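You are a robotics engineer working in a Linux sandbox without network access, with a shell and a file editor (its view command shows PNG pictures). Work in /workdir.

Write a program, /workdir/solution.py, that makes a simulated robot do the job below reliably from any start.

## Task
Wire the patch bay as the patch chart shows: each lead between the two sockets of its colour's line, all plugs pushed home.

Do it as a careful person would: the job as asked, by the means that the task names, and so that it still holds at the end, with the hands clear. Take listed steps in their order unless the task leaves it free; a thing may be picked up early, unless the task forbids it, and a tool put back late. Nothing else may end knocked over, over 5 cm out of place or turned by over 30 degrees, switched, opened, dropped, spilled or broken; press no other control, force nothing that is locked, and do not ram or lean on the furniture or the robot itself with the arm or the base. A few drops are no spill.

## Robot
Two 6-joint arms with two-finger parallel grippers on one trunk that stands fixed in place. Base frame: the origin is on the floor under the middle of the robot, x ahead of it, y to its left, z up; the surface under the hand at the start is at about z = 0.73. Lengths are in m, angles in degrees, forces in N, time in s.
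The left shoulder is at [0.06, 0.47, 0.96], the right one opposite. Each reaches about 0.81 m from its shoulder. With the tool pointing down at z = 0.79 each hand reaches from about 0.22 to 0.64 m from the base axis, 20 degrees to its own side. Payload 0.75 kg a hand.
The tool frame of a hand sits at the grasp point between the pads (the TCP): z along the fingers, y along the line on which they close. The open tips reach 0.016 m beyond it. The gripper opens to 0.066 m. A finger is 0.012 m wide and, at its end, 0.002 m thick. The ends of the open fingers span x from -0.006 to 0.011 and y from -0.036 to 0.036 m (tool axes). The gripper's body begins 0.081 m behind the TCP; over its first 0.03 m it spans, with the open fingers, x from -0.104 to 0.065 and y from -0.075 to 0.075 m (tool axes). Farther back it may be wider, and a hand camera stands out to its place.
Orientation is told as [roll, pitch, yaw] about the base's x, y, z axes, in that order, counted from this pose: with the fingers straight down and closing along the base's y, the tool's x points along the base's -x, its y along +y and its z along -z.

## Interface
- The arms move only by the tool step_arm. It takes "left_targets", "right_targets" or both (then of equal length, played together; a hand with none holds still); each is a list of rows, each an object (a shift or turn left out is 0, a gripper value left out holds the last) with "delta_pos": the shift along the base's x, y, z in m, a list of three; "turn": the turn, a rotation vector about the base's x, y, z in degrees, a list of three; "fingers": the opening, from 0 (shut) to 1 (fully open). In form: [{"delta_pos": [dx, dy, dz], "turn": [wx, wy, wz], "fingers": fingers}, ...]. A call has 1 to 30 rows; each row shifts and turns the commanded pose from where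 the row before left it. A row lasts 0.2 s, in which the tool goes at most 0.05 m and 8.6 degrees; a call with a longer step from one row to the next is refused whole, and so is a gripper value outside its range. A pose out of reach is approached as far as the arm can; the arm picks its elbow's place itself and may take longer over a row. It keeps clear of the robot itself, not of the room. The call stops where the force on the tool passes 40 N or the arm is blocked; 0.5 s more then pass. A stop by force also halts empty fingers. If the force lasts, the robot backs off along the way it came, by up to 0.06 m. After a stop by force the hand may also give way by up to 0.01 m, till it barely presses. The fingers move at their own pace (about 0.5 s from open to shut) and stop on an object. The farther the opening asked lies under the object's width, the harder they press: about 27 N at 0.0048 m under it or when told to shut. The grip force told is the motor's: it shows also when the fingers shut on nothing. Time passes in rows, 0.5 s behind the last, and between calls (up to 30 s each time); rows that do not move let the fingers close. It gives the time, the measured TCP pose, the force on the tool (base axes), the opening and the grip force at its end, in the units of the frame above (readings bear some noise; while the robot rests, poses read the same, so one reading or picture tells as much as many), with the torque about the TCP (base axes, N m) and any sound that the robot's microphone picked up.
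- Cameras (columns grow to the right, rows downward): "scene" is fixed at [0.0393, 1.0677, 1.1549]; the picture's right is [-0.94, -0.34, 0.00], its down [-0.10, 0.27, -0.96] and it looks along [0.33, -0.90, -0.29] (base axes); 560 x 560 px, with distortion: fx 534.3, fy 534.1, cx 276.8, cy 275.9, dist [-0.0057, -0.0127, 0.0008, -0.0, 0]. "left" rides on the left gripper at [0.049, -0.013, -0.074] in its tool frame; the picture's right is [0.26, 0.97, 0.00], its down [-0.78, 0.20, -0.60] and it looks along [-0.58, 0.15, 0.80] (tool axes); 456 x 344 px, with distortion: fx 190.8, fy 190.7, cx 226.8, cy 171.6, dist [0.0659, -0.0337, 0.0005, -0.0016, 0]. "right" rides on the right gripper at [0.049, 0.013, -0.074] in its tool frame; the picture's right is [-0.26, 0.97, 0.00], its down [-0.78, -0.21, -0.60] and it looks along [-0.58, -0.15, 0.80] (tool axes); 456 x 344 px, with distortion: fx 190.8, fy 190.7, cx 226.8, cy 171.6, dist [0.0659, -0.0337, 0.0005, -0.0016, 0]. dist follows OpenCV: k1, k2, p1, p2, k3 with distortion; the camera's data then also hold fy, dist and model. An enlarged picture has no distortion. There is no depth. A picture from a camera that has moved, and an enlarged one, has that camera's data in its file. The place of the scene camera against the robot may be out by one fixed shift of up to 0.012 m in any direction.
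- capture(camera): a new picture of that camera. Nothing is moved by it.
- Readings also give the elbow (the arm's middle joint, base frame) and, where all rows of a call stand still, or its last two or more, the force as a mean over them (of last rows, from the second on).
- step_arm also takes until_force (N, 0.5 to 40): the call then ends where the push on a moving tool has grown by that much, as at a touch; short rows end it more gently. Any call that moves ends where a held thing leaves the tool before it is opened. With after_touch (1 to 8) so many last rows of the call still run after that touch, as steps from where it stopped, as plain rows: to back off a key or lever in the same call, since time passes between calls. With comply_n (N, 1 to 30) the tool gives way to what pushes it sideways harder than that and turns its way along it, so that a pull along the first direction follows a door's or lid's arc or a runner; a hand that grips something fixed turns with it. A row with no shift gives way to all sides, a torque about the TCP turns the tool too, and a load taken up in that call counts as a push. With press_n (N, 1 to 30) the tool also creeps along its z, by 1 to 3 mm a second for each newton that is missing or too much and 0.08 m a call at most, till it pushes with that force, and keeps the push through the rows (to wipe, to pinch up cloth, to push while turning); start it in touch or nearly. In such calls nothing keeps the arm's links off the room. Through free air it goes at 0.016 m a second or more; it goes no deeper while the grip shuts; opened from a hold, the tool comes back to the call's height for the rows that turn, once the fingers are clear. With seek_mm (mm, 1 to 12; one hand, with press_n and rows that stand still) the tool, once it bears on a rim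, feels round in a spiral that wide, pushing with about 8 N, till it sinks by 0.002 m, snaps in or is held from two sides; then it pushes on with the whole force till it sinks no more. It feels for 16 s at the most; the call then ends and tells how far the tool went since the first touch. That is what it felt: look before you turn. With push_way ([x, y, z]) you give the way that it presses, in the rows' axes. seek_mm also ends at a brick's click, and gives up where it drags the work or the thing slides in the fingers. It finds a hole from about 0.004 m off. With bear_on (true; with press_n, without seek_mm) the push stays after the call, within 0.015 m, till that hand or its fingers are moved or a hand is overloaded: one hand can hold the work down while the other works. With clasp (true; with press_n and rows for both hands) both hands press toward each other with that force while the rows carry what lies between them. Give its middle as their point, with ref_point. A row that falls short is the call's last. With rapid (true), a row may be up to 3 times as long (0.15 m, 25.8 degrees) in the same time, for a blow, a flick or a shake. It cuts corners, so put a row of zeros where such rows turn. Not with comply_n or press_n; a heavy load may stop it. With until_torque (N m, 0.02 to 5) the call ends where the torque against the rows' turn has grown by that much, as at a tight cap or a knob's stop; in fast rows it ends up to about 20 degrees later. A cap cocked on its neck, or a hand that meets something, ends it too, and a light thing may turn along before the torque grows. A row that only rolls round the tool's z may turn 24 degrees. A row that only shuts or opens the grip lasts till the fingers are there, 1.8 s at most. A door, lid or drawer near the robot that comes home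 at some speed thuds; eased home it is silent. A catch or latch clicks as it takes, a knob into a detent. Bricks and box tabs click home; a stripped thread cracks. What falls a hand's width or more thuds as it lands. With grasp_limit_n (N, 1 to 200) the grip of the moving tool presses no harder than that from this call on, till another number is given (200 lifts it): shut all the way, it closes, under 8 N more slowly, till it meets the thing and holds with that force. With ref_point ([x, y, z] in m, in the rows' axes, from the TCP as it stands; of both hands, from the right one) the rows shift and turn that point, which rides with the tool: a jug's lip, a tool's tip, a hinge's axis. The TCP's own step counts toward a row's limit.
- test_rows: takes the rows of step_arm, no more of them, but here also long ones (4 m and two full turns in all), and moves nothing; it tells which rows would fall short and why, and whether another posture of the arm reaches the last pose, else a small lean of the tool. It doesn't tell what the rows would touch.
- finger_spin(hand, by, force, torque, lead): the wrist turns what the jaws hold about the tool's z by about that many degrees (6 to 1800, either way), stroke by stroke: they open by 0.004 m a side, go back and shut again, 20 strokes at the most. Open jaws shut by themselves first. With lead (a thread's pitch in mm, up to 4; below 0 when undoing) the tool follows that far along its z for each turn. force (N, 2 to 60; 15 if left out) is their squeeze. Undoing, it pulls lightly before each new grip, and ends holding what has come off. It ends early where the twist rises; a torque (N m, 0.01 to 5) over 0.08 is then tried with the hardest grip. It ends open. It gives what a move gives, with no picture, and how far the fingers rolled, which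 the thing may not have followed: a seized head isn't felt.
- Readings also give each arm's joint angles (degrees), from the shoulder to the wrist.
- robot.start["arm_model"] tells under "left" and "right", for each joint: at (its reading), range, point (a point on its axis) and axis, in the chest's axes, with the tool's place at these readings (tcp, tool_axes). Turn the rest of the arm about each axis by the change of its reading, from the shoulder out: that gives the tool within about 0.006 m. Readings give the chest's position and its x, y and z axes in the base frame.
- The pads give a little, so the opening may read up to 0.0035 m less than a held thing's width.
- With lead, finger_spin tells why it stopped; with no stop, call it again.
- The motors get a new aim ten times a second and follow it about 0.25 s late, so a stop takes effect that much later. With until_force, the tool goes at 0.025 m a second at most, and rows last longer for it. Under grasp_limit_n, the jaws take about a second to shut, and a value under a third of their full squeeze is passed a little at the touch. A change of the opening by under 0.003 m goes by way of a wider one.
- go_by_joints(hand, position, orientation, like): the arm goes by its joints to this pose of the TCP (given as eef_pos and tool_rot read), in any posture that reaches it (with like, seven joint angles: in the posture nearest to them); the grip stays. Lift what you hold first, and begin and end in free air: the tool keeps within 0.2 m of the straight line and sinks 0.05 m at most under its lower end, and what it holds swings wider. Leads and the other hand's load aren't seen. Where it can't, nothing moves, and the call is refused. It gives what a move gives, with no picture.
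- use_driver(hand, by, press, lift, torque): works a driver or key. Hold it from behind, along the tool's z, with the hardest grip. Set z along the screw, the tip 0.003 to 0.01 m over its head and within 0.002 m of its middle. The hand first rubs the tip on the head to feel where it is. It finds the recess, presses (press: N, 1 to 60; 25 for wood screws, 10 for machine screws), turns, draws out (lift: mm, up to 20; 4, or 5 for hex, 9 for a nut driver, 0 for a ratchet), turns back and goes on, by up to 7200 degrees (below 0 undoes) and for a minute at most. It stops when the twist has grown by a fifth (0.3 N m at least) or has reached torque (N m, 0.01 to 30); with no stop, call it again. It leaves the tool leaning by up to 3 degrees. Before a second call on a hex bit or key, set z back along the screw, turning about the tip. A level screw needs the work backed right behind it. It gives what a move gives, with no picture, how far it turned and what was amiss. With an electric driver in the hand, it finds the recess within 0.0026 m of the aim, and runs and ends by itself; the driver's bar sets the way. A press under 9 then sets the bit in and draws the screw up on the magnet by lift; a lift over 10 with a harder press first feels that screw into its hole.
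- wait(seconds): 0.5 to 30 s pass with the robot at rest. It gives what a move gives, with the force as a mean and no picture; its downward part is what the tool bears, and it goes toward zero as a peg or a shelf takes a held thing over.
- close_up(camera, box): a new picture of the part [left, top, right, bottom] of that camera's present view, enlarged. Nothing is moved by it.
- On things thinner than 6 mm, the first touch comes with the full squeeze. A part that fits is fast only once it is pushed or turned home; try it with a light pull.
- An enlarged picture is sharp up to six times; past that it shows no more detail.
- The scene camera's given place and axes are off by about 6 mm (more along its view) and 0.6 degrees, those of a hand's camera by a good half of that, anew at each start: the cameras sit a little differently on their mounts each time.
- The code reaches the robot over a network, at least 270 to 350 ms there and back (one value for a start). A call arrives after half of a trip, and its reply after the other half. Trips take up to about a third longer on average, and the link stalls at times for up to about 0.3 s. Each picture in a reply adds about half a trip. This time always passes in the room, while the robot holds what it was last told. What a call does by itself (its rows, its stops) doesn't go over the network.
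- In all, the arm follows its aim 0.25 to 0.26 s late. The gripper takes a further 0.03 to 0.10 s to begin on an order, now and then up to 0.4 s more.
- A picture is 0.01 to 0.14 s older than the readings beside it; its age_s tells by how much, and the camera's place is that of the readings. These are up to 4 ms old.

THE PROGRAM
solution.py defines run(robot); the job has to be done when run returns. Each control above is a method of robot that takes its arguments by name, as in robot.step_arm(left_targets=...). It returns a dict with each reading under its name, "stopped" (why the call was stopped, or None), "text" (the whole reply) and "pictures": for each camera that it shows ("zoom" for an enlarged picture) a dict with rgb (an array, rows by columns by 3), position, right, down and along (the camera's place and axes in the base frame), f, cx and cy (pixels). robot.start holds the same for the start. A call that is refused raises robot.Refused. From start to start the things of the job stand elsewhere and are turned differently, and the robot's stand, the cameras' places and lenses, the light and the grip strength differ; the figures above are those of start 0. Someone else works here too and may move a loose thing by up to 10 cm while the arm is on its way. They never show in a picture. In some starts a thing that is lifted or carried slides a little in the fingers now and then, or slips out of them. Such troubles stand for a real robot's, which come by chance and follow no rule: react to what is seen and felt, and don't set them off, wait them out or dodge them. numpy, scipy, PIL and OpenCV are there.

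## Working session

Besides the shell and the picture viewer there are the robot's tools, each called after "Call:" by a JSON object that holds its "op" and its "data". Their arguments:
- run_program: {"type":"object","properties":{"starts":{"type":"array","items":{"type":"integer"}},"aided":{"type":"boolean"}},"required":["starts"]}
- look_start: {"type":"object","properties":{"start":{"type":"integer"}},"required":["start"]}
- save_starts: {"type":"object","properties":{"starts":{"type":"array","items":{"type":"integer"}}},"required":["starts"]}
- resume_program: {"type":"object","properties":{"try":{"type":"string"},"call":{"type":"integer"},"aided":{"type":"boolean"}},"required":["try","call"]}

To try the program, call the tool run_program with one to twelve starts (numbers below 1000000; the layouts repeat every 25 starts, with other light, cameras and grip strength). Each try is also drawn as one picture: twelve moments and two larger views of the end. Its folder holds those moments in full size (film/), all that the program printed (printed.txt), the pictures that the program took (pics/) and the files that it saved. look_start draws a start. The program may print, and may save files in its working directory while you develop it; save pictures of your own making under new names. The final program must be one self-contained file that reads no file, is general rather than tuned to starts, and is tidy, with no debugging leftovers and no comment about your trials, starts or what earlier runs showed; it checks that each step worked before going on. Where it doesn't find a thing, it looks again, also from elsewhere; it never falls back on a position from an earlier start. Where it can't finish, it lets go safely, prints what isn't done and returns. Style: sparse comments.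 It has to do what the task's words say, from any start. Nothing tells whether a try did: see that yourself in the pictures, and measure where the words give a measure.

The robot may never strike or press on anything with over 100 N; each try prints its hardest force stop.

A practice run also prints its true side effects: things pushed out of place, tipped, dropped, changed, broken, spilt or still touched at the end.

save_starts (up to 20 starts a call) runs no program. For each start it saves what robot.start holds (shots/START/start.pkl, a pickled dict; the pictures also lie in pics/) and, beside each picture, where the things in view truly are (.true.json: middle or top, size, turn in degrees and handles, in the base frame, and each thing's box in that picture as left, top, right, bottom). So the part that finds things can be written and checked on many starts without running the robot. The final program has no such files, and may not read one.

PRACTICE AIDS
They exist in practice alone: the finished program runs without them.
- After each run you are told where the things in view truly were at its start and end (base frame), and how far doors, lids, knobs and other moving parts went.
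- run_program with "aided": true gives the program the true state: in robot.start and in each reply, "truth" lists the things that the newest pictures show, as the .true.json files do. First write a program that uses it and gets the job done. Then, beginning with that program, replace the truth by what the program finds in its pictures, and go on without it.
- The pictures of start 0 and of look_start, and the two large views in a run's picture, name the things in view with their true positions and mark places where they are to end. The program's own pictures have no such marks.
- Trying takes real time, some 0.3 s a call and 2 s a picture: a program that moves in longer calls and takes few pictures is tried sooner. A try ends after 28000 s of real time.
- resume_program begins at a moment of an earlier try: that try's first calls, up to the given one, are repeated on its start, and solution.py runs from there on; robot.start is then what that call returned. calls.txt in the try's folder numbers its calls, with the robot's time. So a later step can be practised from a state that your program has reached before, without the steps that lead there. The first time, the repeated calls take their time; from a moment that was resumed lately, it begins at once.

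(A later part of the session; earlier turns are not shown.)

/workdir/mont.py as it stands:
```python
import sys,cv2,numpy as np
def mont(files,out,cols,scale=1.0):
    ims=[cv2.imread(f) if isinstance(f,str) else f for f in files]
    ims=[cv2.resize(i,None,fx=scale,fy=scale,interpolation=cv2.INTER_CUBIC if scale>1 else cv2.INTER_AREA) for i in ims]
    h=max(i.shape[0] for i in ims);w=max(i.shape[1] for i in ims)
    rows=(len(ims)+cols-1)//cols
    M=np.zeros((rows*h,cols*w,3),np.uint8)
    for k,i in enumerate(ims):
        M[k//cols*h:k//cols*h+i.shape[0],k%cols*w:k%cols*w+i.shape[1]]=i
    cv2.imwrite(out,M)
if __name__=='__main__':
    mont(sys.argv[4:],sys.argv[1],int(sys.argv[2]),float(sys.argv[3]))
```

```bash
cd /workdir; python3 mont.py v/a.png 5 0.7 shots/{12,13,14,15,16,17,18,19,20,21,22,23,24}/pics/000_scene.png; python3 - <<'E'
import json,glob,pickle
names=set()
for s in range(25):
    th={}
    for c in ['scene','left','right']:
        for t in json.load(open(f'shots/{s}/pics/000_{c}.true.json'))['things']:
            names.add(t['name'])
            th[(t['name'],tuple(t['centre']))]=t
    d=pickle.load(open(f'shots/{s}/start.pkl','rb'))
    print(s,d['left_eef_pos'],d['right_eef_pos'],d['pictures']['scene']['position'], d['chest position'])
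    if s<3:
        for k,t in th.items():
            if 'lead' not in k[0]: print('   ',{a:b for a,b in t.items() if a!='box'})
print(names)
E
```

```text
0 [0.363, 0.3343, 1.0914] [0.3452, -0.0697, 1.0251] [0.0393 1.0677 1.1549] [0.0, -0.0, 0.9599]
    {'name': 'red patch plug', 'centre': [0.413, 0.196, 0.737], 'size': [0.014, 0.014, 0.07], 'yaw': 175.0, 'tilt': 90, 'foot_top_z': [0.73, 0.744]}
    {'name': 'red patch plug', 'centre': [0.37, 0.2, 0.737], 'size': [0.014, 0.014, 0.07], 'yaw': 175.0, 'tilt': 90, 'foot_top_z': [0.73, 0.744]}
    {'name': 'yellow patch plug', 'centre': [0.233, -0.149, 0.737], 'size': [0.014, 0.014, 0.07], 'yaw': 2.0, 'tilt': 90, 'foot_top_z': [0.73, 0.744]}
    {'name': 'yellow patch plug', 'centre': [0.277, -0.148, 0.737], 'size': [0.014, 0.014, 0.07], 'yaw': 2.0, 'tilt': 90, 'foot_top_z': [0.73, 0.744]}
    {'name': 'green patch plug', 'centre': [0.466, 0.293, 0.737], 'size': [0.014, 0.014, 0.07], 'yaw': -166.0, 'tilt': 90, 'foot_top_z': [0.73, 0.744]}
    {'name': 'green patch plug', 'centre': [0.424, 0.282, 0.737], 'size': [0.014, 0.014, 0.07], 'yaw': -166.0, 'tilt': 90, 'foot_top_z': [0.73, 0.744]}
    {'name': 'blue patch plug', 'centre': [0.343, -0.128, 0.737], 'size': [0.014, 0.014, 0.07], 'yaw': -10.0, 'tilt': 90, 'foot_top_z': [0.73, 0.744]}
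    {'name': 'blue patch plug', 'centre': [0.386, -0.135, 0.737], 'size': [0.014, 0.014, 0.07], 'yaw': -10.0, 'tilt': 90, 'foot_top_z': [0.73, 0.744]}
    {'name': 'orange patch plug', 'centre': [0.314, 0.205, 0.737], 'size': [0.014, 0.014, 0.07], 'yaw': 165.0, 'tilt': 90, 'foot_top_z': [0.73, 0.744]}
    {'name': 'orange patch plug', 'centre': [0.272, 0.216, 0.737], 'size': [0.014, 0.014, 0.07], 'yaw': 165.0, 'tilt': 90, 'foot_top_z': [0.73, 0.744]}
1 [0.2918, 0.201, 1.1184] [0.3374, -0.1021, 1.0118] [-0.2721 -0.5557  1.2972] [0.0001, -0.0, 0.9599]
    {'name': 'red patch plug', 'centre': [0.447, 0.23, 0.737], 'size': [0.014, 0.014, 0.07], 'yaw': 172.0, 'tilt': 91, 'foot_top_z': [0.73, 0.744]}
    {'name': 'red patch plug', 'centre': [0.404, 0.236, 0.737], 'size': [0.014, 0.014, 0.07], 'yaw': 172.0, 'tilt': 90, 'foot_top_z': [0.73, 0.744]}
    {'name': 'yellow patch plug', 'centre': [0.29, -0.193, 0.737], 'size': [0.014, 0.014, 0.07], 'yaw': 12.0, 'tilt': 90, 'foot_top_z': [0.73, 0.744]}
    {'name': 'yellow patch plug', 'centre': [0.332, -0.182, 0.737], 'size': [0.014, 0.014, 0.07], 'yaw': 12.0, 'tilt': 90, 'foot_top_z': [0.73, 0.744]}
    {'name': 'green patch plug', 'centre': [0.527, 0.24, 0.737], 'size': [0.014, 0.014, 0.07], 'yaw': -180.0, 'tilt': 90, 'foot_top_z': [0.73, 0.744]}
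    {'name': 'green patch plug', 'centre': [0.483, 0.24, 0.737], 'size': [0.014, 0.014, 0.07], 'yaw': -180.0, 'tilt': 90, 'foot_top_z': [0.73, 0.744]}
    {'name': 'blue patch plug', 'centre': [0.392, -0.204, 0.737], 'size': [0.014, 0.014, 0.07], 'yaw': -30.0, 'tilt': 88, 'foot_top_z': [0.728, 0.746]}
    {'name': 'blue patch plug', 'centre': [0.425, -0.224, 0.737], 'size': [0.014, 0.014, 0.07], 'yaw': -30.0, 'tilt': 90, 'foot_top_z': [0.729, 0.744]}
    {'name': 'orange patch plug', 'centre': [0.451, 0.134, 0.737], 'size': [0.014, 0.014, 0.07], 'yaw': -178.0, 'tilt': 90, 'foot_top_z': [0.73, 0.744]}
    {'name': 'orange patch plug', 'centre': [0.407, 0.132, 0.737], 'size': [0.014, 0.014, 0.07], 'yaw': -178.0, 'tilt': 90, 'foot_top_z': [0.73, 0.744]}
2 [0.3351, 0.1132, 1.0315] [0.319, -0.1505, 1.0291] [-0.0348 -0.9147  1.1103] [-0.0, 0.0001, 0.9599]
    {'name': 'red patch plug', 'centre': [0.435, 0.039, 0.737], 'size': [0.014, 0.014, 0.07], 'yaw': -174.0, 'tilt': 90, 'foot_top_z': [0.73, 0.744]}
    {'name': 'red patch plug', 'centre': [0.391, 0.034, 0.737], 'size': [0.014, 0.014, 0.07], 'yaw': -174.0, 'tilt': 90, 'foot_top_z': [0.73, 0.744]}
    {'name': 'yellow patch plug', 'centre': [0.288, -0.278, 0.737], 'size': [0.014, 0.014, 0.07], 'yaw': -3.0, 'tilt': 90, 'foot_top_z': [0.73, 0.744]}
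    {'name': 'yellow patch plug', 'centre': [0.332, -0.281, 0.737], 'size': [0.014, 0.014, 0.07], 'yaw': -3.0, 'tilt': 90, 'foot_top_z': [0.73, 0.744]}
    {'name': 'green patch plug', 'centre': [0.509, 0.127, 0.737], 'size': [0.014, 0.014, 0.07], 'yaw': 174.0, 'tilt': 90, 'foot_top_z': [0.73, 0.744]}
    {'name': 'green patch plug', 'centre': [0.465, 0.132, 0.737], 'size': [0.014, 0.014, 0.07], 'yaw': 174.0, 'tilt': 90, 'foot_top_z': [0.73, 0.744]}
    {'name': 'blue patch plug', 'centre': [0.407, -0.22, 0.737], 'size': [0.014, 0.014, 0.07], 'yaw': 24.0, 'tilt': 90, 'foot_top_z': [0.73, 0.744]}
    {'name': 'blue patch plug', 'centre': [0.447, -0.202, 0.737], 'size': [0.014, 0.014, 0.07], 'yaw': 24.0, 'tilt': 90, 'foot_top_z': [0.73, 0.744]}
    {'name': 'orange patch plug', 'centre': [0.336, 0.114, 0.737], 'size': [0.014, 0.014, 0.07], 'yaw': -157.0, 'tilt': 91, 'foot_top_z': [0.73, 0.745]}
    {'name': 'orange patch plug', 'centre': [0.295, 0.097, 0.737], 'size': [0.014, 0.014, 0.07], 'yaw': -157.0, 'tilt': 91, 'foot_top_z': [0.73, 0.745]}
3 [0.422, 0.3469, 1.0692] [0.2869, -0.0282, 1.0362] [-0.3088 -0.5462  1.1921] [0.0, -0.0001, 0.9602]
4 [0.3465, 0.2339, 1.0686] [0.3498, -0.0316, 0.9879] [0.0191 1.0443 1.0939] [0.0001, 0.0, 0.96]
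5 [0.3438, 0.0828, 1.0366] [0.3215, -0.1457, 1.0379] [-0.2173  0.6748  1.4359] [-0.0001, 0.0002, 0.9599]
6 [0.3021, 0.1857, 1.0988] [0.2802, -0.0686, 1.0525] [-0.2908 -0.5415  1.2703] [0.0002, 0.0002, 0.9601]
7 [0.3392, 0.0993, 1.0426] [0.3495, -0.2289, 1.0362] [0.1865 0.8832 1.1881] [0.0001, -0.0, 0.9599]
8 [0.3052, 0.1803, 1.0786] [0.3235, -0.141, 1.0239] [0.0955 0.9986 1.1018] [0.0001, 0.0001, 0.96]
9 [0.325, 0.1394, 1.0285] [0.3793, -0.1727, 0.9901] [0.2196 0.996  1.1422] [-0.0001, 0.0, 0.96]
10 [0.4006, 0.3068, 1.0152] [0.3346, -0.1114, 1.0406] [0.0335 0.9904 1.2337] [0.0001, -0.0001, 0.96]
11 [0.2976, 0.1926, 1.0874] [0.2827, -0.054, 1.0397] [-0.3029 -0.556   1.1576] [-0.0001, 0.0, 0.96]
12 [0.3649, 0.2035, 1.0301] [0.3237, -0.1419, 0.9905] [0.0706 1.0346 1.0866] [0.0001, -0.0001, 0.96]
13 [0.3031, 0.1837, 1.0929] [0.2842, -0.0481, 1.0552] [0.0409 0.9845 1.201 ] [0.0001, -0.0001, 0.9599]
14 [0.3368, 0.2484, 1.0996] [0.2857, -0.0352, 1.0705] [-0.0081  1.0497  1.1176] [-0.0002, -0.0, 0.9601]
15 [0.3266, 0.2621, 1.1184] [0.3466, -0.056, 0.9886] [-0.3338 -0.5434  1.2811] [0.0001, -0.0001, 0.9601]
16 [0.3209, 0.1492, 1.0371] [0.3346, -0.1089, 0.9899] [-0.2643 -0.4727  1.5608] [-0.0001, -0.0001, 0.9602]
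17 [0.3185, 0.1541, 1.0602] [0.3343, -0.1121, 1.0194] [-0.2811 -0.5998  1.311 ] [-0.0001, 0.0, 0.96]
18 [0.4252, 0.3217, 1.033] [0.3422, -0.0813, 0.9891] [0.0574 1.2947 1.4409] [-0.0001, -0.0002, 0.9602]
19 [0.3582, 0.2162, 1.0573] [0.3366, -0.1029, 1.0143] [-0.1611 -0.3982  1.6815] [-0.0001, -0.0001, 0.9598]
20 [0.267, 0.1129, 1.0859] [0.2697, -0.1032, 1.0605] [0.1425 0.9795 1.3004] [0.0, -0.0, 0.9601]
21 [0.323, 0.1441, 1.0598] [0.333, -0.1166, 1.0266] [-0.003   1.2647  1.3633] [0.0001, -0.0, 0.9599]
22 [0.326, 0.1374, 0.9907] [0.3254, -0.1365, 1.0576] [-0.0073  0.8511  1.275 ] [-0.0001, -0.0, 0.9601]
23 [0.3535, 0.2233, 1.0668] [0.2814, -0.0641, 1.0568] [-0.4725  0.9162  1.5811] [-0.0, -0.0001, 0.9601]
24 [0.2967, 0.1936, 1.1064] [0.3263, -0.1345, 0.9906] [0.0513 1.0075 1.1423] [0.0001, 0.0002, 0.9599]
{'red patch lead', 'orange patch lead', 'yellow patch lead', 'blue patch lead', 'white patch lead', 'green patch lead', 'yellow patch plug', 'green patch plug', 'orange patch plug', 'blue patch plug', 'red patch plug'}
```

View /workdir/v/a.png

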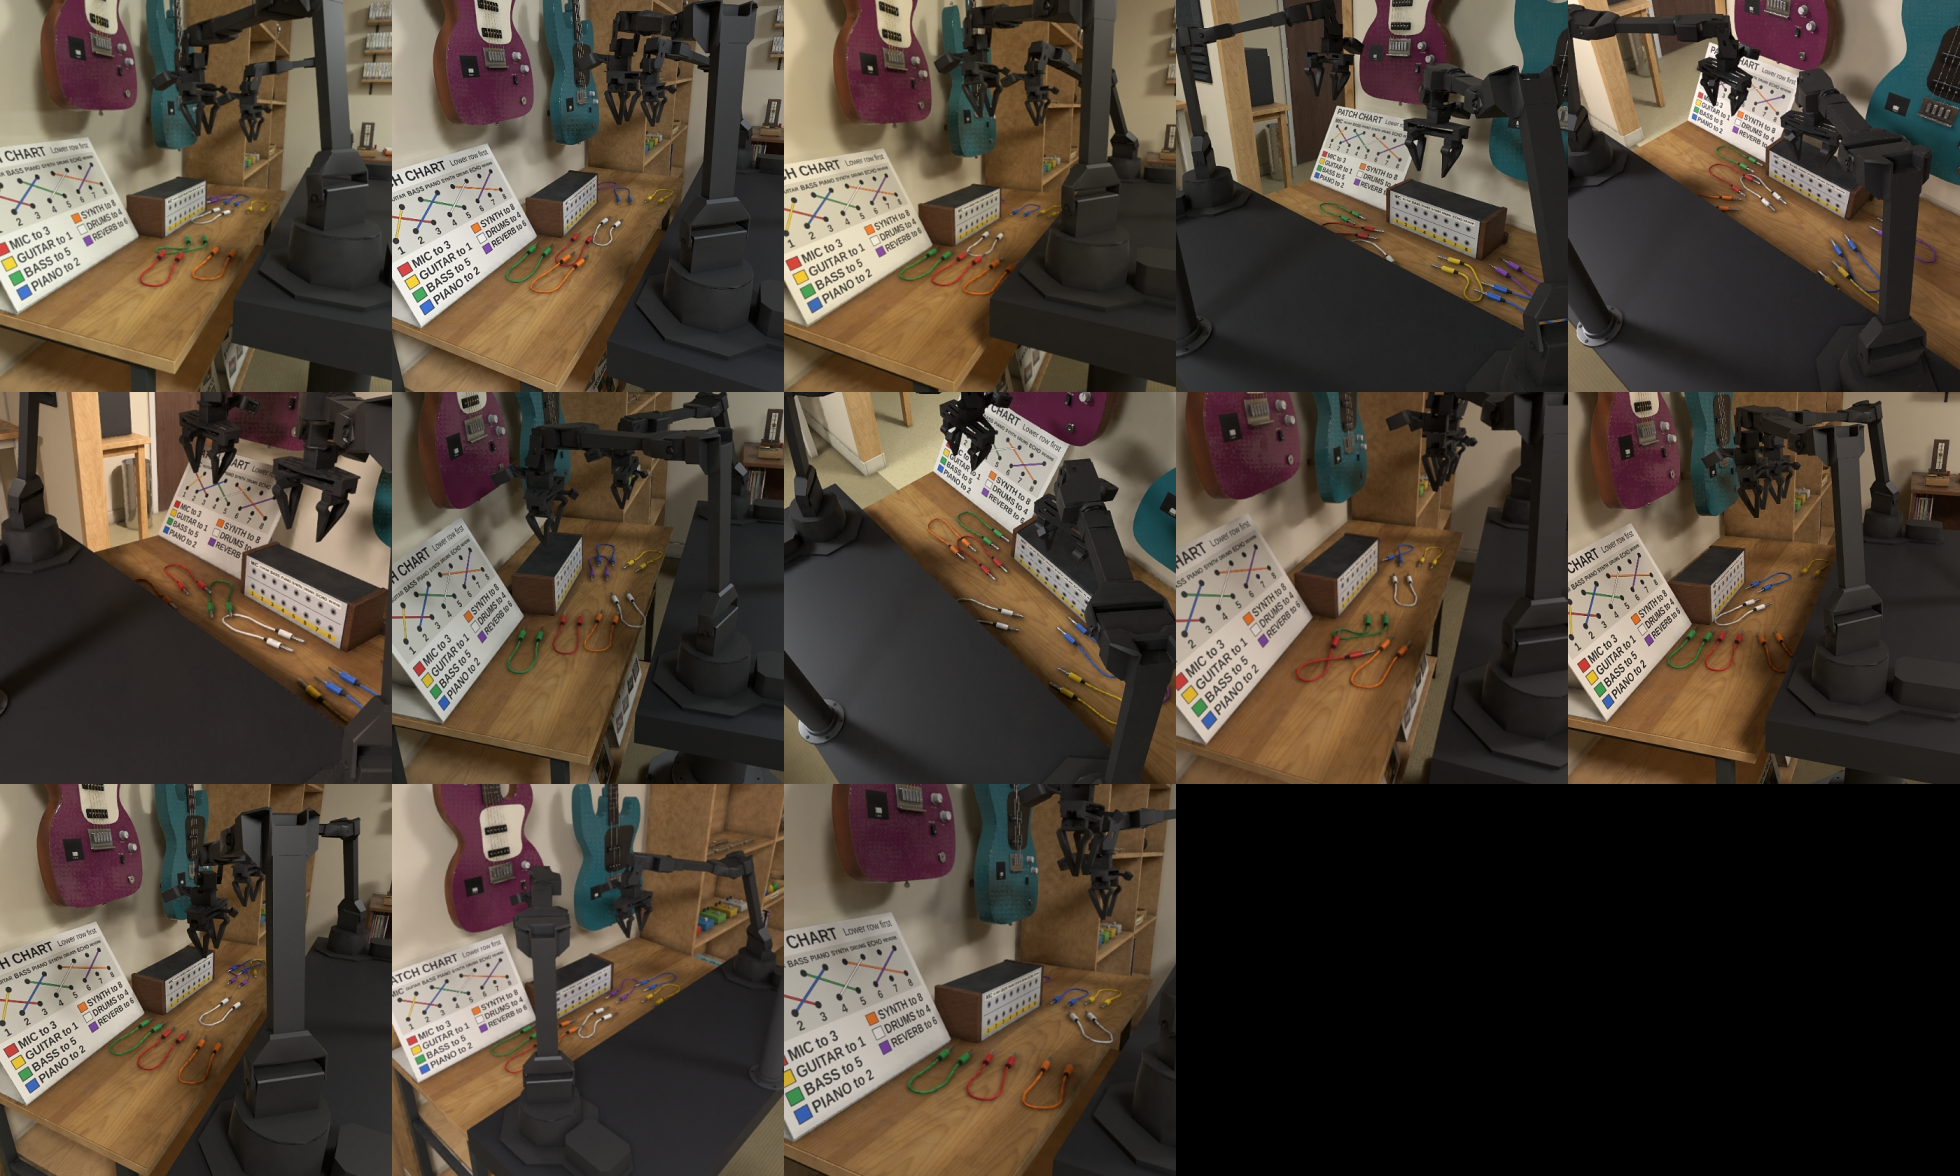

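```bash
cd /workdir; cat > solution.py <<'E'
import numpy as np, pickle, time, os
from scipy.spatial.transform import Rotation as Rot
R0=np.diag([-1.,1,-1])
def rot(rpy): return Rot.from_euler('xyz',rpy,degrees=True).as_matrix()@R0
def run(robot):
    log=[]
    st=dict(robot.start)
    print(os.getcwd(), [m for m in dir(robot) if not m.startswith('_')])
    def keep(r,tag):
        log.append((tag,r))
        if 'left_eef_pos' in r: st.update(r)
        print(tag, list(r.get('pictures',{}).keys()), r['text'] if len(log)<4 else (r.get('time'),r.get('right_eef_pos'),r.get('right_tool_rot'),r.get('right_force'),r.get('right_opening'),r['stopped']))
        if 'truth' in r: print('  truth',[t['name'] for t in (r['truth']['things'] if isinstance(r['truth'],dict) else r['truth'])])
        return r
    cmd={h:(np.array(st[h+'_eef_pos']),rot(st[h+'_tool_rot'])) for h in('left','right')}
    def go(h,p,rpy,f=None):
        p=np.array(p);R=rot(rpy)
        d=p-cmd[h][0]; w=Rot.from_matrix(R@cmd[h][1].T).as_rotvec(degrees=True)
        n=int(max(np.linalg.norm(d)/0.03,np.linalg.norm(w)/6,1))+1
        rows=[{'delta_pos':list(d/n),'turn':list(w/n)} for _ in range(n)]
        if f is not None: rows[0]['fingers']=f
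        cmd[h]=(p,R)
        t=time.time()
        r=keep(robot.step_arm(**{h+'_targets':rows}),f'go {h} {p} {rpy}')
        print('  real',time.time()-t)
    def cap(c,box=None):
        t=time.time()
        keep(robot.capture(camera=c) if box is None else robot.close_up(camera=c,box=box),f'cap {c} {box}')
        print('  real',time.time()-t)
    go('right',[0.34,0.0,0.90],[0,0,0])
    cap('right')
    cap('right',[114,58,342,286])
    go('right',[0.36,0.0,0.82],[0,-20,0])
    cap('right')
    cap('right',[114,58,342,286])
    go('right',[0.39,0.0,0.79],[0,0,0],0.21)
    cap('right')
    cap('scene')
    cap('scene',[180,200,360,380])
    go('right',[0.39,0.0,0.79],[0,-20,0])
    cap('right')
    go('right',[0.39,0.0,0.79],[0,-20,0],0)
    cap('right')
    for k in range(6):
        go('right',[0.39,0.002*(k+1),0.79],[0,-20,0])
    for k in range(6):
        go('right',[0.39,0.012-0.002*(k+1),0.79],[0,-20,0])
    for k in range(6):
        go('right',[0.39,0.0,0.79+0.002*(k+1)],[0,-20,0])
    for k in range(6):
        go('right',[0.39,0.0,0.802-0.002*(k+1)],[0,-20,0])
    pickle.dump(log,open('log.pkl','wb'))
E
```

```text
(no output)
```

Call:
{"op": "run_program", "data": {"starts": [0], "aided": true}}

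```text
start 0: the program ran to its end; ended at 42 s after 38 calls; force stops 0; side effects: none; picture: runs/004_start0/film.png
truly, at the start (base frame, m): red patch lead middle [0.402, 0.295, 0.74]; red patch plug middle [0.413, 0.196, 0.737], turned 175.0 degrees; red patch plug middle [0.37, 0.2, 0.737], turned 175.0 degrees; yellow patch lead middle [0.259, -0.247, 0.733]; yellow patch plug middle [0.233, -0.149, 0.737], turned 2.0 degrees; yellow patch plug middle [0.277, -0.148, 0.737], turned 2.0 degrees; green patch lead middle [0.422, 0.383, 0.733]; green patch plug middle [0.466, 0.293, 0.737], turned -166.0 degrees; green patch plug middle [0.424, 0.282, 0.737], turned -166.0 degrees; blue patch lead middle [0.347, -0.229, 0.733]; blue patch plug middle [0.343, -0.128, 0.737], turned -10.0 degrees; blue patch plug middle [0.386, -0.135, 0.737], turned -10.0 degrees; orange patch lead middle [0.318, 0.306, 0.733]; orange patch plug middle [0.314, 0.205, 0.737], turned 165.0 degrees; orange patch plug middle [0.272, 0.216, 0.737], turned 165.0 degrees; white patch lead middle [0.392, 0.105, 0.733]
truly, at the end (base frame, m): red patch lead middle [0.402, 0.295, 0.74]; red patch plug middle [0.413, 0.196, 0.737], turned 175.0 degrees; red patch plug middle [0.37, 0.2, 0.737], turned 175.0 degrees; yellow patch lead middle [0.259, -0.247, 0.733]; yellow patch plug middle [0.233, -0.149, 0.737], turned 2.0 degrees; yellow patch plug middle [0.277, -0.148, 0.737], turned 2.0 degrees; green patch lead middle [0.422, 0.383, 0.733]; green patch plug middle [0.466, 0.293, 0.737], turned -166.0 degrees; green patch plug middle [0.424, 0.282, 0.737], turned -166.0 degrees; blue patch lead middle [0.347, -0.229, 0.733]; blue patch plug middle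 [0.343, -0.128, 0.737], turned -10.0 degrees; blue patch plug middle [0.386, -0.135, 0.737], turned -10.0 degrees; orange patch lead middle [0.318, 0.306, 0.733]; orange patch plug middle [0.314, 0.205, 0.737], turned 165.0 degrees; orange patch plug middle [0.272, 0.216, 0.737], turned 165.0 degrees; white patch lead middle [0.392, 0.105, 0.733]
h lead', 'orange patch plug', 'orange patch plug', 'white patch lead']
  real 1.1274659633636475
go right [0.39  0.    0.798] [0, -20, 0] [] (36.7, [0.3849, -0.0051, 0.7893], [-0.7, -19.9, 0.7], [3.7, 8.3, -2.9], 0.0002, None)
  truth ['red patch lead', 'red patch plug', 'red patch plug', 'yellow patch lead', 'yellow patch plug', 'yellow patch plug', 'green patch lead', 'green patch plug', 'green patch plug', 'blue patch lead', 'blue patch plug', 'blue patch plug', 'orange patch lead', 'orange patch plug', 'orange patch plug', 'white patch lead']
  real 1.127859354019165
go right [0.39  0.    0.796] [0, -20, 0] [] (37.9, [0.3852, -0.0044, 0.7893], [-0.5, -20.0, 0.7], [5.0, 8.8, -1.2], 0.0002, None)
  truth ['red patch lead', 'red patch plug', 'red patch plug', 'yellow patch lead', 'yellow patch plug', 'yellow patch plug', 'green patch lead', 'green patch plug', 'green patch plug', 'blue patch lead', 'blue patch plug', 'blue patch plug', 'orange patch lead', 'orange patch plug', 'orange patch plug', 'white patch lead']
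  real 1.1858506202697754
go right [0.39  0.    0.794] [0, -20, 0] [] (39.1, [0.3854, -0.0042, 0.7894], [-0.4, -20.0, 0.7], [0.6, 2.9, -0.2], 0.0002, None)
  truth ['red patch lead', 'red patch plug', 'red patch plug', 'yellow patch lead', 'yellow patch plug', 'yellow patch plug', 'green patch lead', 'green patch plug', 'green patch plug', 'blue patch lead', 'blue patch plug', 'blue patch plug', 'orange patch lead', 'orange patch plug', 'orange patch plug', 'white patch lead']
  real 1.863508701324463
go right [0.39  0.    0.792] [0, -20, 0] [] (40.4, [0.3859, -0.0035, 0.7897], [-0.1, -20.1, 0.8], [2.6, 5.9, -0.3], 0.0002, None)
  truth ['red patch lead', 'red patch plug', 'red patch plug', 'yellow patch lead', 'yellow patch plug', 'yellow patch plug', 'green patch lead', 'green patch plug', 'green patch plug', 'blue patch lead', 'blue patch plug', 'blue patch plug', 'orange patch lead', 'orange patch plug', 'orange patch plug', 'white patch lead']
  real 1.2247471809387207
go right [0.39 0.   0.79] [0, -20, 0] [] (41.6, [0.3861, -0.0032, 0.7897], [0.0, -20.2, 0.7], [0.1, 2.8, 1.3], 0.0002, None)
  truth ['red patch lead', 'red patch plug', 'red patch plug', 'yellow patch lead', 'yellow patch plug', 'yellow patch plug', 'green patch lead', 'green patch plug', 'green patch plug', 'blue patch lead', 'blue patch plug', 'blue patch plug', 'orange patch lead', 'orange patch plug', 'orange patch plug', 'white patch lead']
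  real 1.1521775722503662
```

```bash
cd /workdir; ls runs/004_start0 runs/004_start0/*/; grep -v "^  truth" runs/004_start0/printed.txt | cut -c1-400 | grep -v "real 1" ; cat runs/004_start0/calls.txt | head -8; ls
```

```text
runs/004_start0:
calls.txt
film
film.png
log.pkl
pics
printed.txt
solution.py

runs/004_start0/film/:
00_0s.png
01_5s.png
02_5s.png
03_8s.png
04_14s.png
05_20s.png
06_20s.png
07_26s.png
08_32s.png
09_38s.png
10_38s.png
11_42s.png

runs/004_start0/pics/:
000_left.json
000_left.png
000_right.json
000_right.png
000_scene.json
000_scene.png
002_right.json
002_right.png
003_zoom.json
003_zoom.png
005_right.json
005_right.png
006_zoom.json
006_zoom.png
009_right.json
009_right.png
010_scene.json
010_scene.png
011_zoom.json
011_zoom.png
013_right.json
013_right.png
015_right.json
015_right.png
/workdir/runs/004_start0 ['Refused', 'start']
go right [0.34 0.   0.9 ] [0, 0, 0] [] time: 1.8
left_eef_pos: [0.3627, 0.3344, 1.0914]
left_tool_rot: [0.5, 1.1, 0.0]
left_force: [-2.7, 1.0, -3.1]
left_wrist_torque: [-0.07, -0.11, 0.0]
left_opening: 0.0663
left_finger_force: 0.1
left_joint angles: [24.1, -4.2, 0.0, 89.0, 0.0, 96.5, 24.0]
left_elbow: [0.0968, 0.4559, 1.262]
right_eef_pos: [0.3387, -0.0064, 0.901]
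right_tool_rot: [-0.5, 0.0, 0.0]
right_force: [-8.4, -13.3, -1.9]
right_wrist_torque: [-0.03, 0.1, 0.1]
right_opening: 0.0659
right_finger_force: 0.1
right_joint angles: [59.1, 42.1, 0.0, 55.9, -0.2, 82.4, 59.1]
right_elbow: [0.188, -0.2607, 1.1419]
right joints allow a turn about the tool's z of: [110.0, -230.0]
chest position: [0.0, -0.0, 0.9599]
chest axes: [[1.0, 0.0, 0.0], [0.0, 1.0, 0.0], [0.0, 0.0, 1.0]]
cap right None ['right'] taken
cap right [114, 58, 342, 286] ['zoom'] 1.55 times; it has an f, cx and cy of its own
go right [0.36 0.   0.82] [0, -20, 0] [] (4.3, [0.3603, -0.0035, 0.8251], [0.6, -20.3, -0.3], [1.8, 1.8, 3.4], 0.0659, None)
cap right None ['right'] (None, None, None, None, None, None)
cap right [114, 58, 342, 286] ['zoom'] (None, None, None, None, None, None)
go right [0.39 0.   0.79] [0, 0, 0] [] (6.9, [0.3866, -0.0056, 0.7905], [0.0, -0.3, -0.1], [-10.4, -14.0, 1.5], 0.0141, None)
  real 2.225811004638672
cap right None ['right'] (None, None, None, None, None, None)
cap scene None ['scene'] (None, None, None, None, None, None)
cap scene [180, 200, 360, 380] ['zoom'] (None, None, None, None, None, None)
  real 2.3208022117614746
go right [0.39 0.   0.79] [0, -20, 0] [] (9.9, [0.388, -0.0065, 0.7781], [-0.8, -19.1, 0.8], [8.7, 12.9, -4.9], 0.0141, None)
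cap right None ['right'] (None, None, None, None, None, None)
go right [0.39 0.   0.79] [0, -20, 0] [] (11.8, [0.3884, -0.0068, 0.7785], [-0.8, -19.3, 0.7], [8.0, 13.1, -5.3], 0.0002, None)
cap right None ['right'] (None, None, None, None, None, None)
go right [0.39  0.002 0.79 ] [0, -20, 0] [] (13.5, [0.3882, -0.0073, 0.7789], [-0.9, -19.3, 0.7], [5.1, 7.2, -4.5], 0.0002, None)
go right [0.39  0.004 0.79 ] [0, -20, 0] [] (14.7, [0.3878, -0.0074, 0.7796], [-1.0, -19.4, 0.6], [-1.2, -5.8, -2.5], 0.0002, None)
go right [0.39  0.006 0.79 ] [0, -20, 0] [] (15.9, [0.3882, -0.0037, 0.7839], [-0.7, -19.9, 0.4], [-2.7, -7.7, -0.2], 0.0002, None)
go right [0.39  0.008 0.79 ] [0, -20, 0] [] (17.2, [0.3888, -0.0002, 0.788], [-0.3, -20.2, 0.3], [-5.8, -11.8, 1.1], 0.0002, None)
go right [0.39 0.01 0.79] [0, -20, 0] [] (18.4, [0.3898, 0.002, 0.79], [-0.1, -20.3, 0.1], [-6.7, -14.0, 2.3], 0.0002, None)
go right [0.39  0.012 0.79 ] [0, -20, 0] [] (19.6, [0.3897, 0.0035, 0.7905], [-0.1, -20.3, 0.1], [-7.0, -13.2, 2.6], 0.0002, None)
go right [0.39 0.01 0.79] [0, -20, 0] [] (20.8, [0.3898, 0.0045, 0.7908], [0.1, -20.4, 0.1], [0.3, -0.8, 0.3], 0.0002, None)
go right [0.39  0.008 0.79 ] [0, -20, 0] [] (22.1, [0.389, 0.0037, 0.7886], [0.1, -20.3, 0.2], [4.5, 6.9, 0.6], 0.0002, None)
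go right [0.39  0.006 0.79 ] [0, -20, 0] [] (23.3, [0.3877, 0.0017, 0.7853], [-0.2, -20.1, 0.4], [5.8, 8.8, -1.7], 0.0002, None)
go right [0.39  0.004 0.79 ] [0, -20, 0] [] (24.5, [0.3863, -0.0007, 0.7821], [-0.6, -19.9, 0.7], [6.3, 12.6, -2.8], 0.0002, None)
go right [0.39  0.002 0.79 ] [0, -20, 0] [] (25.7, [0.3849, -0.0036, 0.7785], [-0.9, -19.7, 0.9], [8.0, 14.3, -4.7], 0.0002, None)
go right [0.39 0.   0.79] [0, -20, 0] [] (26.9, [0.3841, -0.0047, 0.7791], [-0.9, -19.8, 1.0], [6.7, 13.8, -5.0], 0.0002, None)
go right [0.39  0.    0.792] [0, -20, 0] [] (28.2, [0.3845, -0.0046, 0.781], [-0.7, -19.8, 1.0], [7.9, 13.6, -4.7], 0.0002, None)
go right [0.39  0.    0.794] [0, -20, 0] [] (29.4, [0.3844, -0.0048, 0.7824], [-0.7, -19.9, 0.9], [5.9, 11.8, -5.3], 0.0002, None)
go right [0.39  0.    0.796] [0, -20, 0] [] (30.6, [0.3847, -0.0053, 0.7846], [-0.8, -19.9, 0.8], [5.8, 11.3, -5.7], 0.0002, None)
go right [0.39  0.    0.798] [0, -20, 0] [] (31.9, [0.3843, -0.0057, 0.7861], [-0.9, -19.8, 0.7], [4.2, 8.6, -5.8], 0.0002, None)
go right [0.39 0.   0.8 ] [0, -20, 0] [] (33.1, [0.3844, -0.0061, 0.7866], [-1.0, -19.8, 0.7], [3.1, 7.2, -5.4], 0.0002, None)
go right [0.39  0.    0.802] [0, -20, 0] [] (34.3, [0.3843, -0.0066, 0.7885], [-1.1, -19.7, 0.7], [2.6, 5.8, -4.7], 0.0002, None)
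go right [0.39 0.   0.8 ] [0, -20, 0] [] (35.5, [0.3844, -0.0065, 0.7889], [-1.0, -19.7, 0.7], [2.9, 8.1, -3.6], 0.0002, None)
go right [0.39  0.    0.798] [0, -20, 0] [] (36.7, [0.3849, -0.0051, 0.7893], [-0.7, -19.9, 0.7], [3.7, 8.3, -2.9], 0.0002, None)
go right [0.39  0.    0.796] [0, -20, 0] [] (37.9, [0.3852, -0.0044, 0.7893], [-0.5, -20.0, 0.7], [5.0, 8.8, -1.2], 0.0002, None)
go right [0.39  0.    0.794] [0, -20, 0] [] (39.1, [0.3854, -0.0042, 0.7894], [-0.4, -20.0, 0.7], [0.6, 2.9, -0.2], 0.0002, None)
go right [0.39  0.    0.792] [0, -20, 0] [] (40.4, [0.3859, -0.0035, 0.7897], [-0.1, -20.1, 0.8], [2.6, 5.9, -0.3], 0.0002, None)
go right [0.39 0.   0.79] [0, -20, 0] [] (41.6, [0.3861, -0.0032, 0.7897], [0.0, -20.2, 0.7], [0.1, 2.8, 1.3], 0.0002, None)
1 1.8 s step_arm
2 2.1 s capture
3 2.5 s close_up
4 4.3 s step_arm
5 4.6 s capture
6 5.1 s close_up
7 6.9 s step_arm
8 7.2 s capture
mont.py
pics
runs
shots
solution.py
start0
v
```

View /workdir/runs/004_start0/film.png

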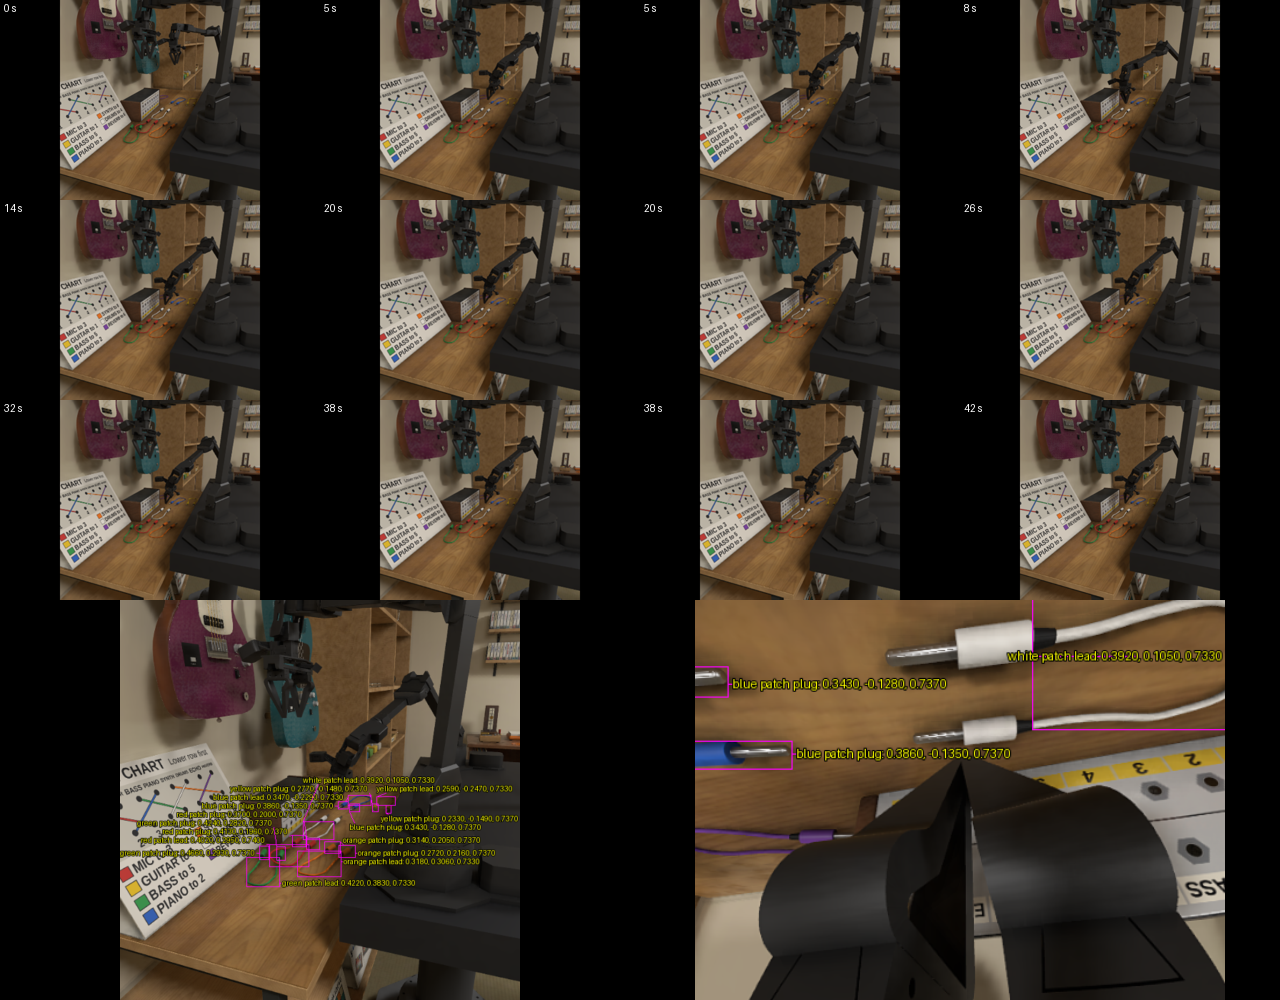

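```bash
cd /workdir; P=runs/004_start0/pics; python3 mont.py v/a.png 3 1.3 $P/002_right.png $P/003_zoom.png $P/005_right.png $P/006_zoom.png $P/009_right.png $P/013_right.png $P/010_scene.png $P/011_zoom.png $P/015_right.png; cat $P/003_zoom.json; echo; cat $P/011_zoom.json; python3 -c "
import cv2
for f in ['003_zoom','011_zoom']: print(cv2.imread('$P/'+f+'.png').shape)"
```

```text
{"position": [0.2896, 0.008, 0.975], "right": [0.2551, 0.9668, -0.0074], "down": [0.7752, -0.2, 0.5992], "along": [0.5778, -0.1586, -0.8006], "f": 295.5, "cx": 225.7, "cy": 172.8, "age_s": 0.033}
{"position": [0.0393, 1.0677, 1.1549], "right": [-0.9391, -0.3435, 0.0], "down": [-0.0991, 0.271, -0.9575], "along": [0.3289, -0.8992, -0.2886], "f": 1661.5, "cx": 301.1, "cy": 236.2, "age_s": 0.038}(347, 456, 3)
(560, 560, 3)
```

View /workdir/v/a.png

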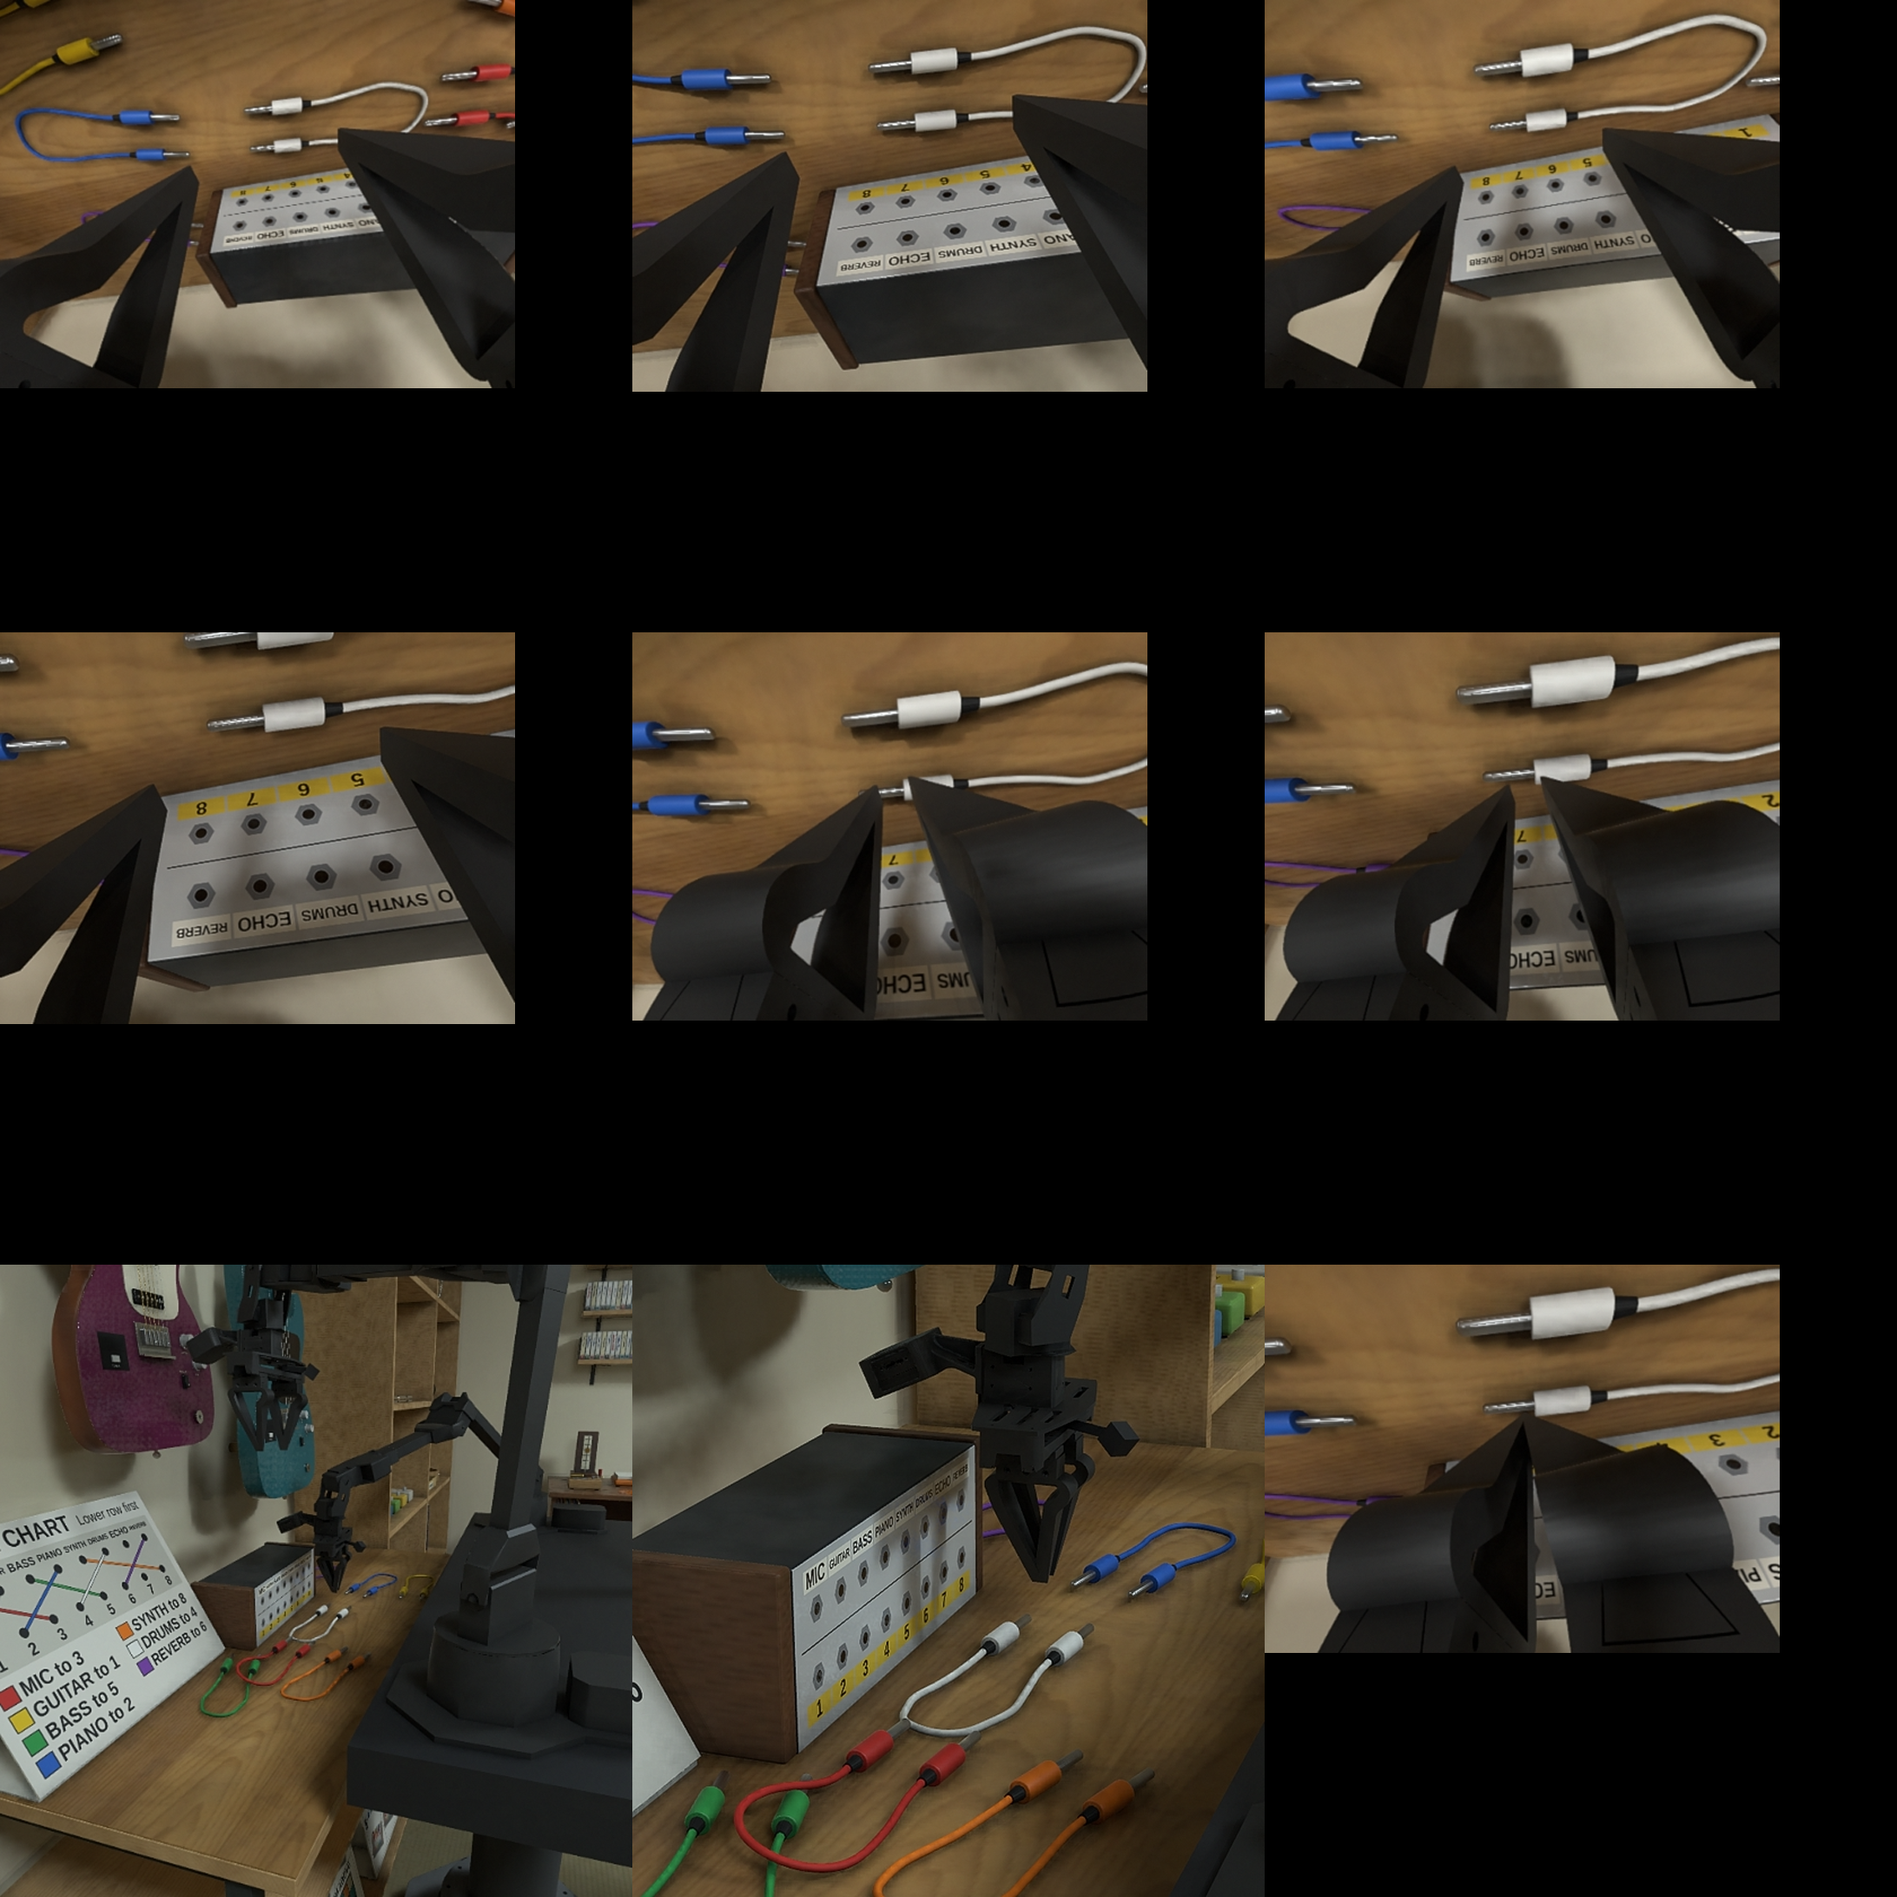

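```bash
cd /workdir; cat > solution.py <<'E'
import numpy as np, pickle, time, os
from scipy.spatial.transform import Rotation as Rot
R0=np.diag([-1.,1,-1])
def rot(rpy): return Rot.from_euler('xyz',rpy,degrees=True).as_matrix()@R0
def run(robot):
    log=[('start',robot.start,None)]
    st=dict(robot.start)
    cmd={h:(np.array(st[h+'_eef_pos']),rot(st[h+'_tool_rot'])) for h in('left','right')}
    def keep(r,tag):
        log.append((tag,r,dict(cmd)))
        if 'left_eef_pos' in r: st.update(r)
        return r
    def go(h,p,rpy,f=None):
        p=np.array(p);R=rot(rpy)
        d=p-cmd[h][0]; w=Rot.from_matrix(R@cmd[h][1].T).as_rotvec(degrees=True)
        n=int(max(np.linalg.norm(d)/0.035,np.linalg.norm(w)/7,1))+1
        rows=[{'delta_pos':list(d/n),'turn':list(w/n)} for _ in range(n)]+[{}]
        if f is not None: rows[0]['fingers']=f
        cmd[h]=(p,R)
        r=keep(robot.step_arm(**{h+'_targets':rows}),f'go {h}')
        if r['stopped']: print(r['text'])
    def cap(c,box=None):
        keep(robot.capture(camera=c) if box is None else robot.close_up(camera=c,box=box),f'cap {c}')
    rng=np.random.default_rng(0)
    t=time.time()
    go('left',[0.3,0.4,1.05],[0,0,0])
    for h,s in(('right',-1),('left',1)):
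        for k in range(16):
            p=[rng.uniform(0.32,0.37),rng.uniform(-0.08,0.12),rng.uniform(0.80,0.86)]
            go(h,p,[rng.uniform(-10,10),rng.uniform(-25,0),rng.uniform(-20,20)])
            cap(h,[114,86,342,258])
        go(h,[0.33,0.02,0.84],[0,-15,0])
        for d in ([0,.02,0],[0,-.02,0],[0,-.02,0],[0,.02,0],[0,0,.02],[0,0,-.02],[0,0,-.02],[0,0,.02],[.02,0,0],[-.02,0,0],[-.02,0,0],[.02,0,0]):
            go(h,cmd[h][0]+d,[0,-15,0])
            cap(h,[114,86,342,258])
        go(h,[0.3,0.4*s,1.0],[0,0,0])
    print('real',time.time()-t)
    pickle.dump(log,open('log.pkl','wb'))
E
```

```text
(no output)
```

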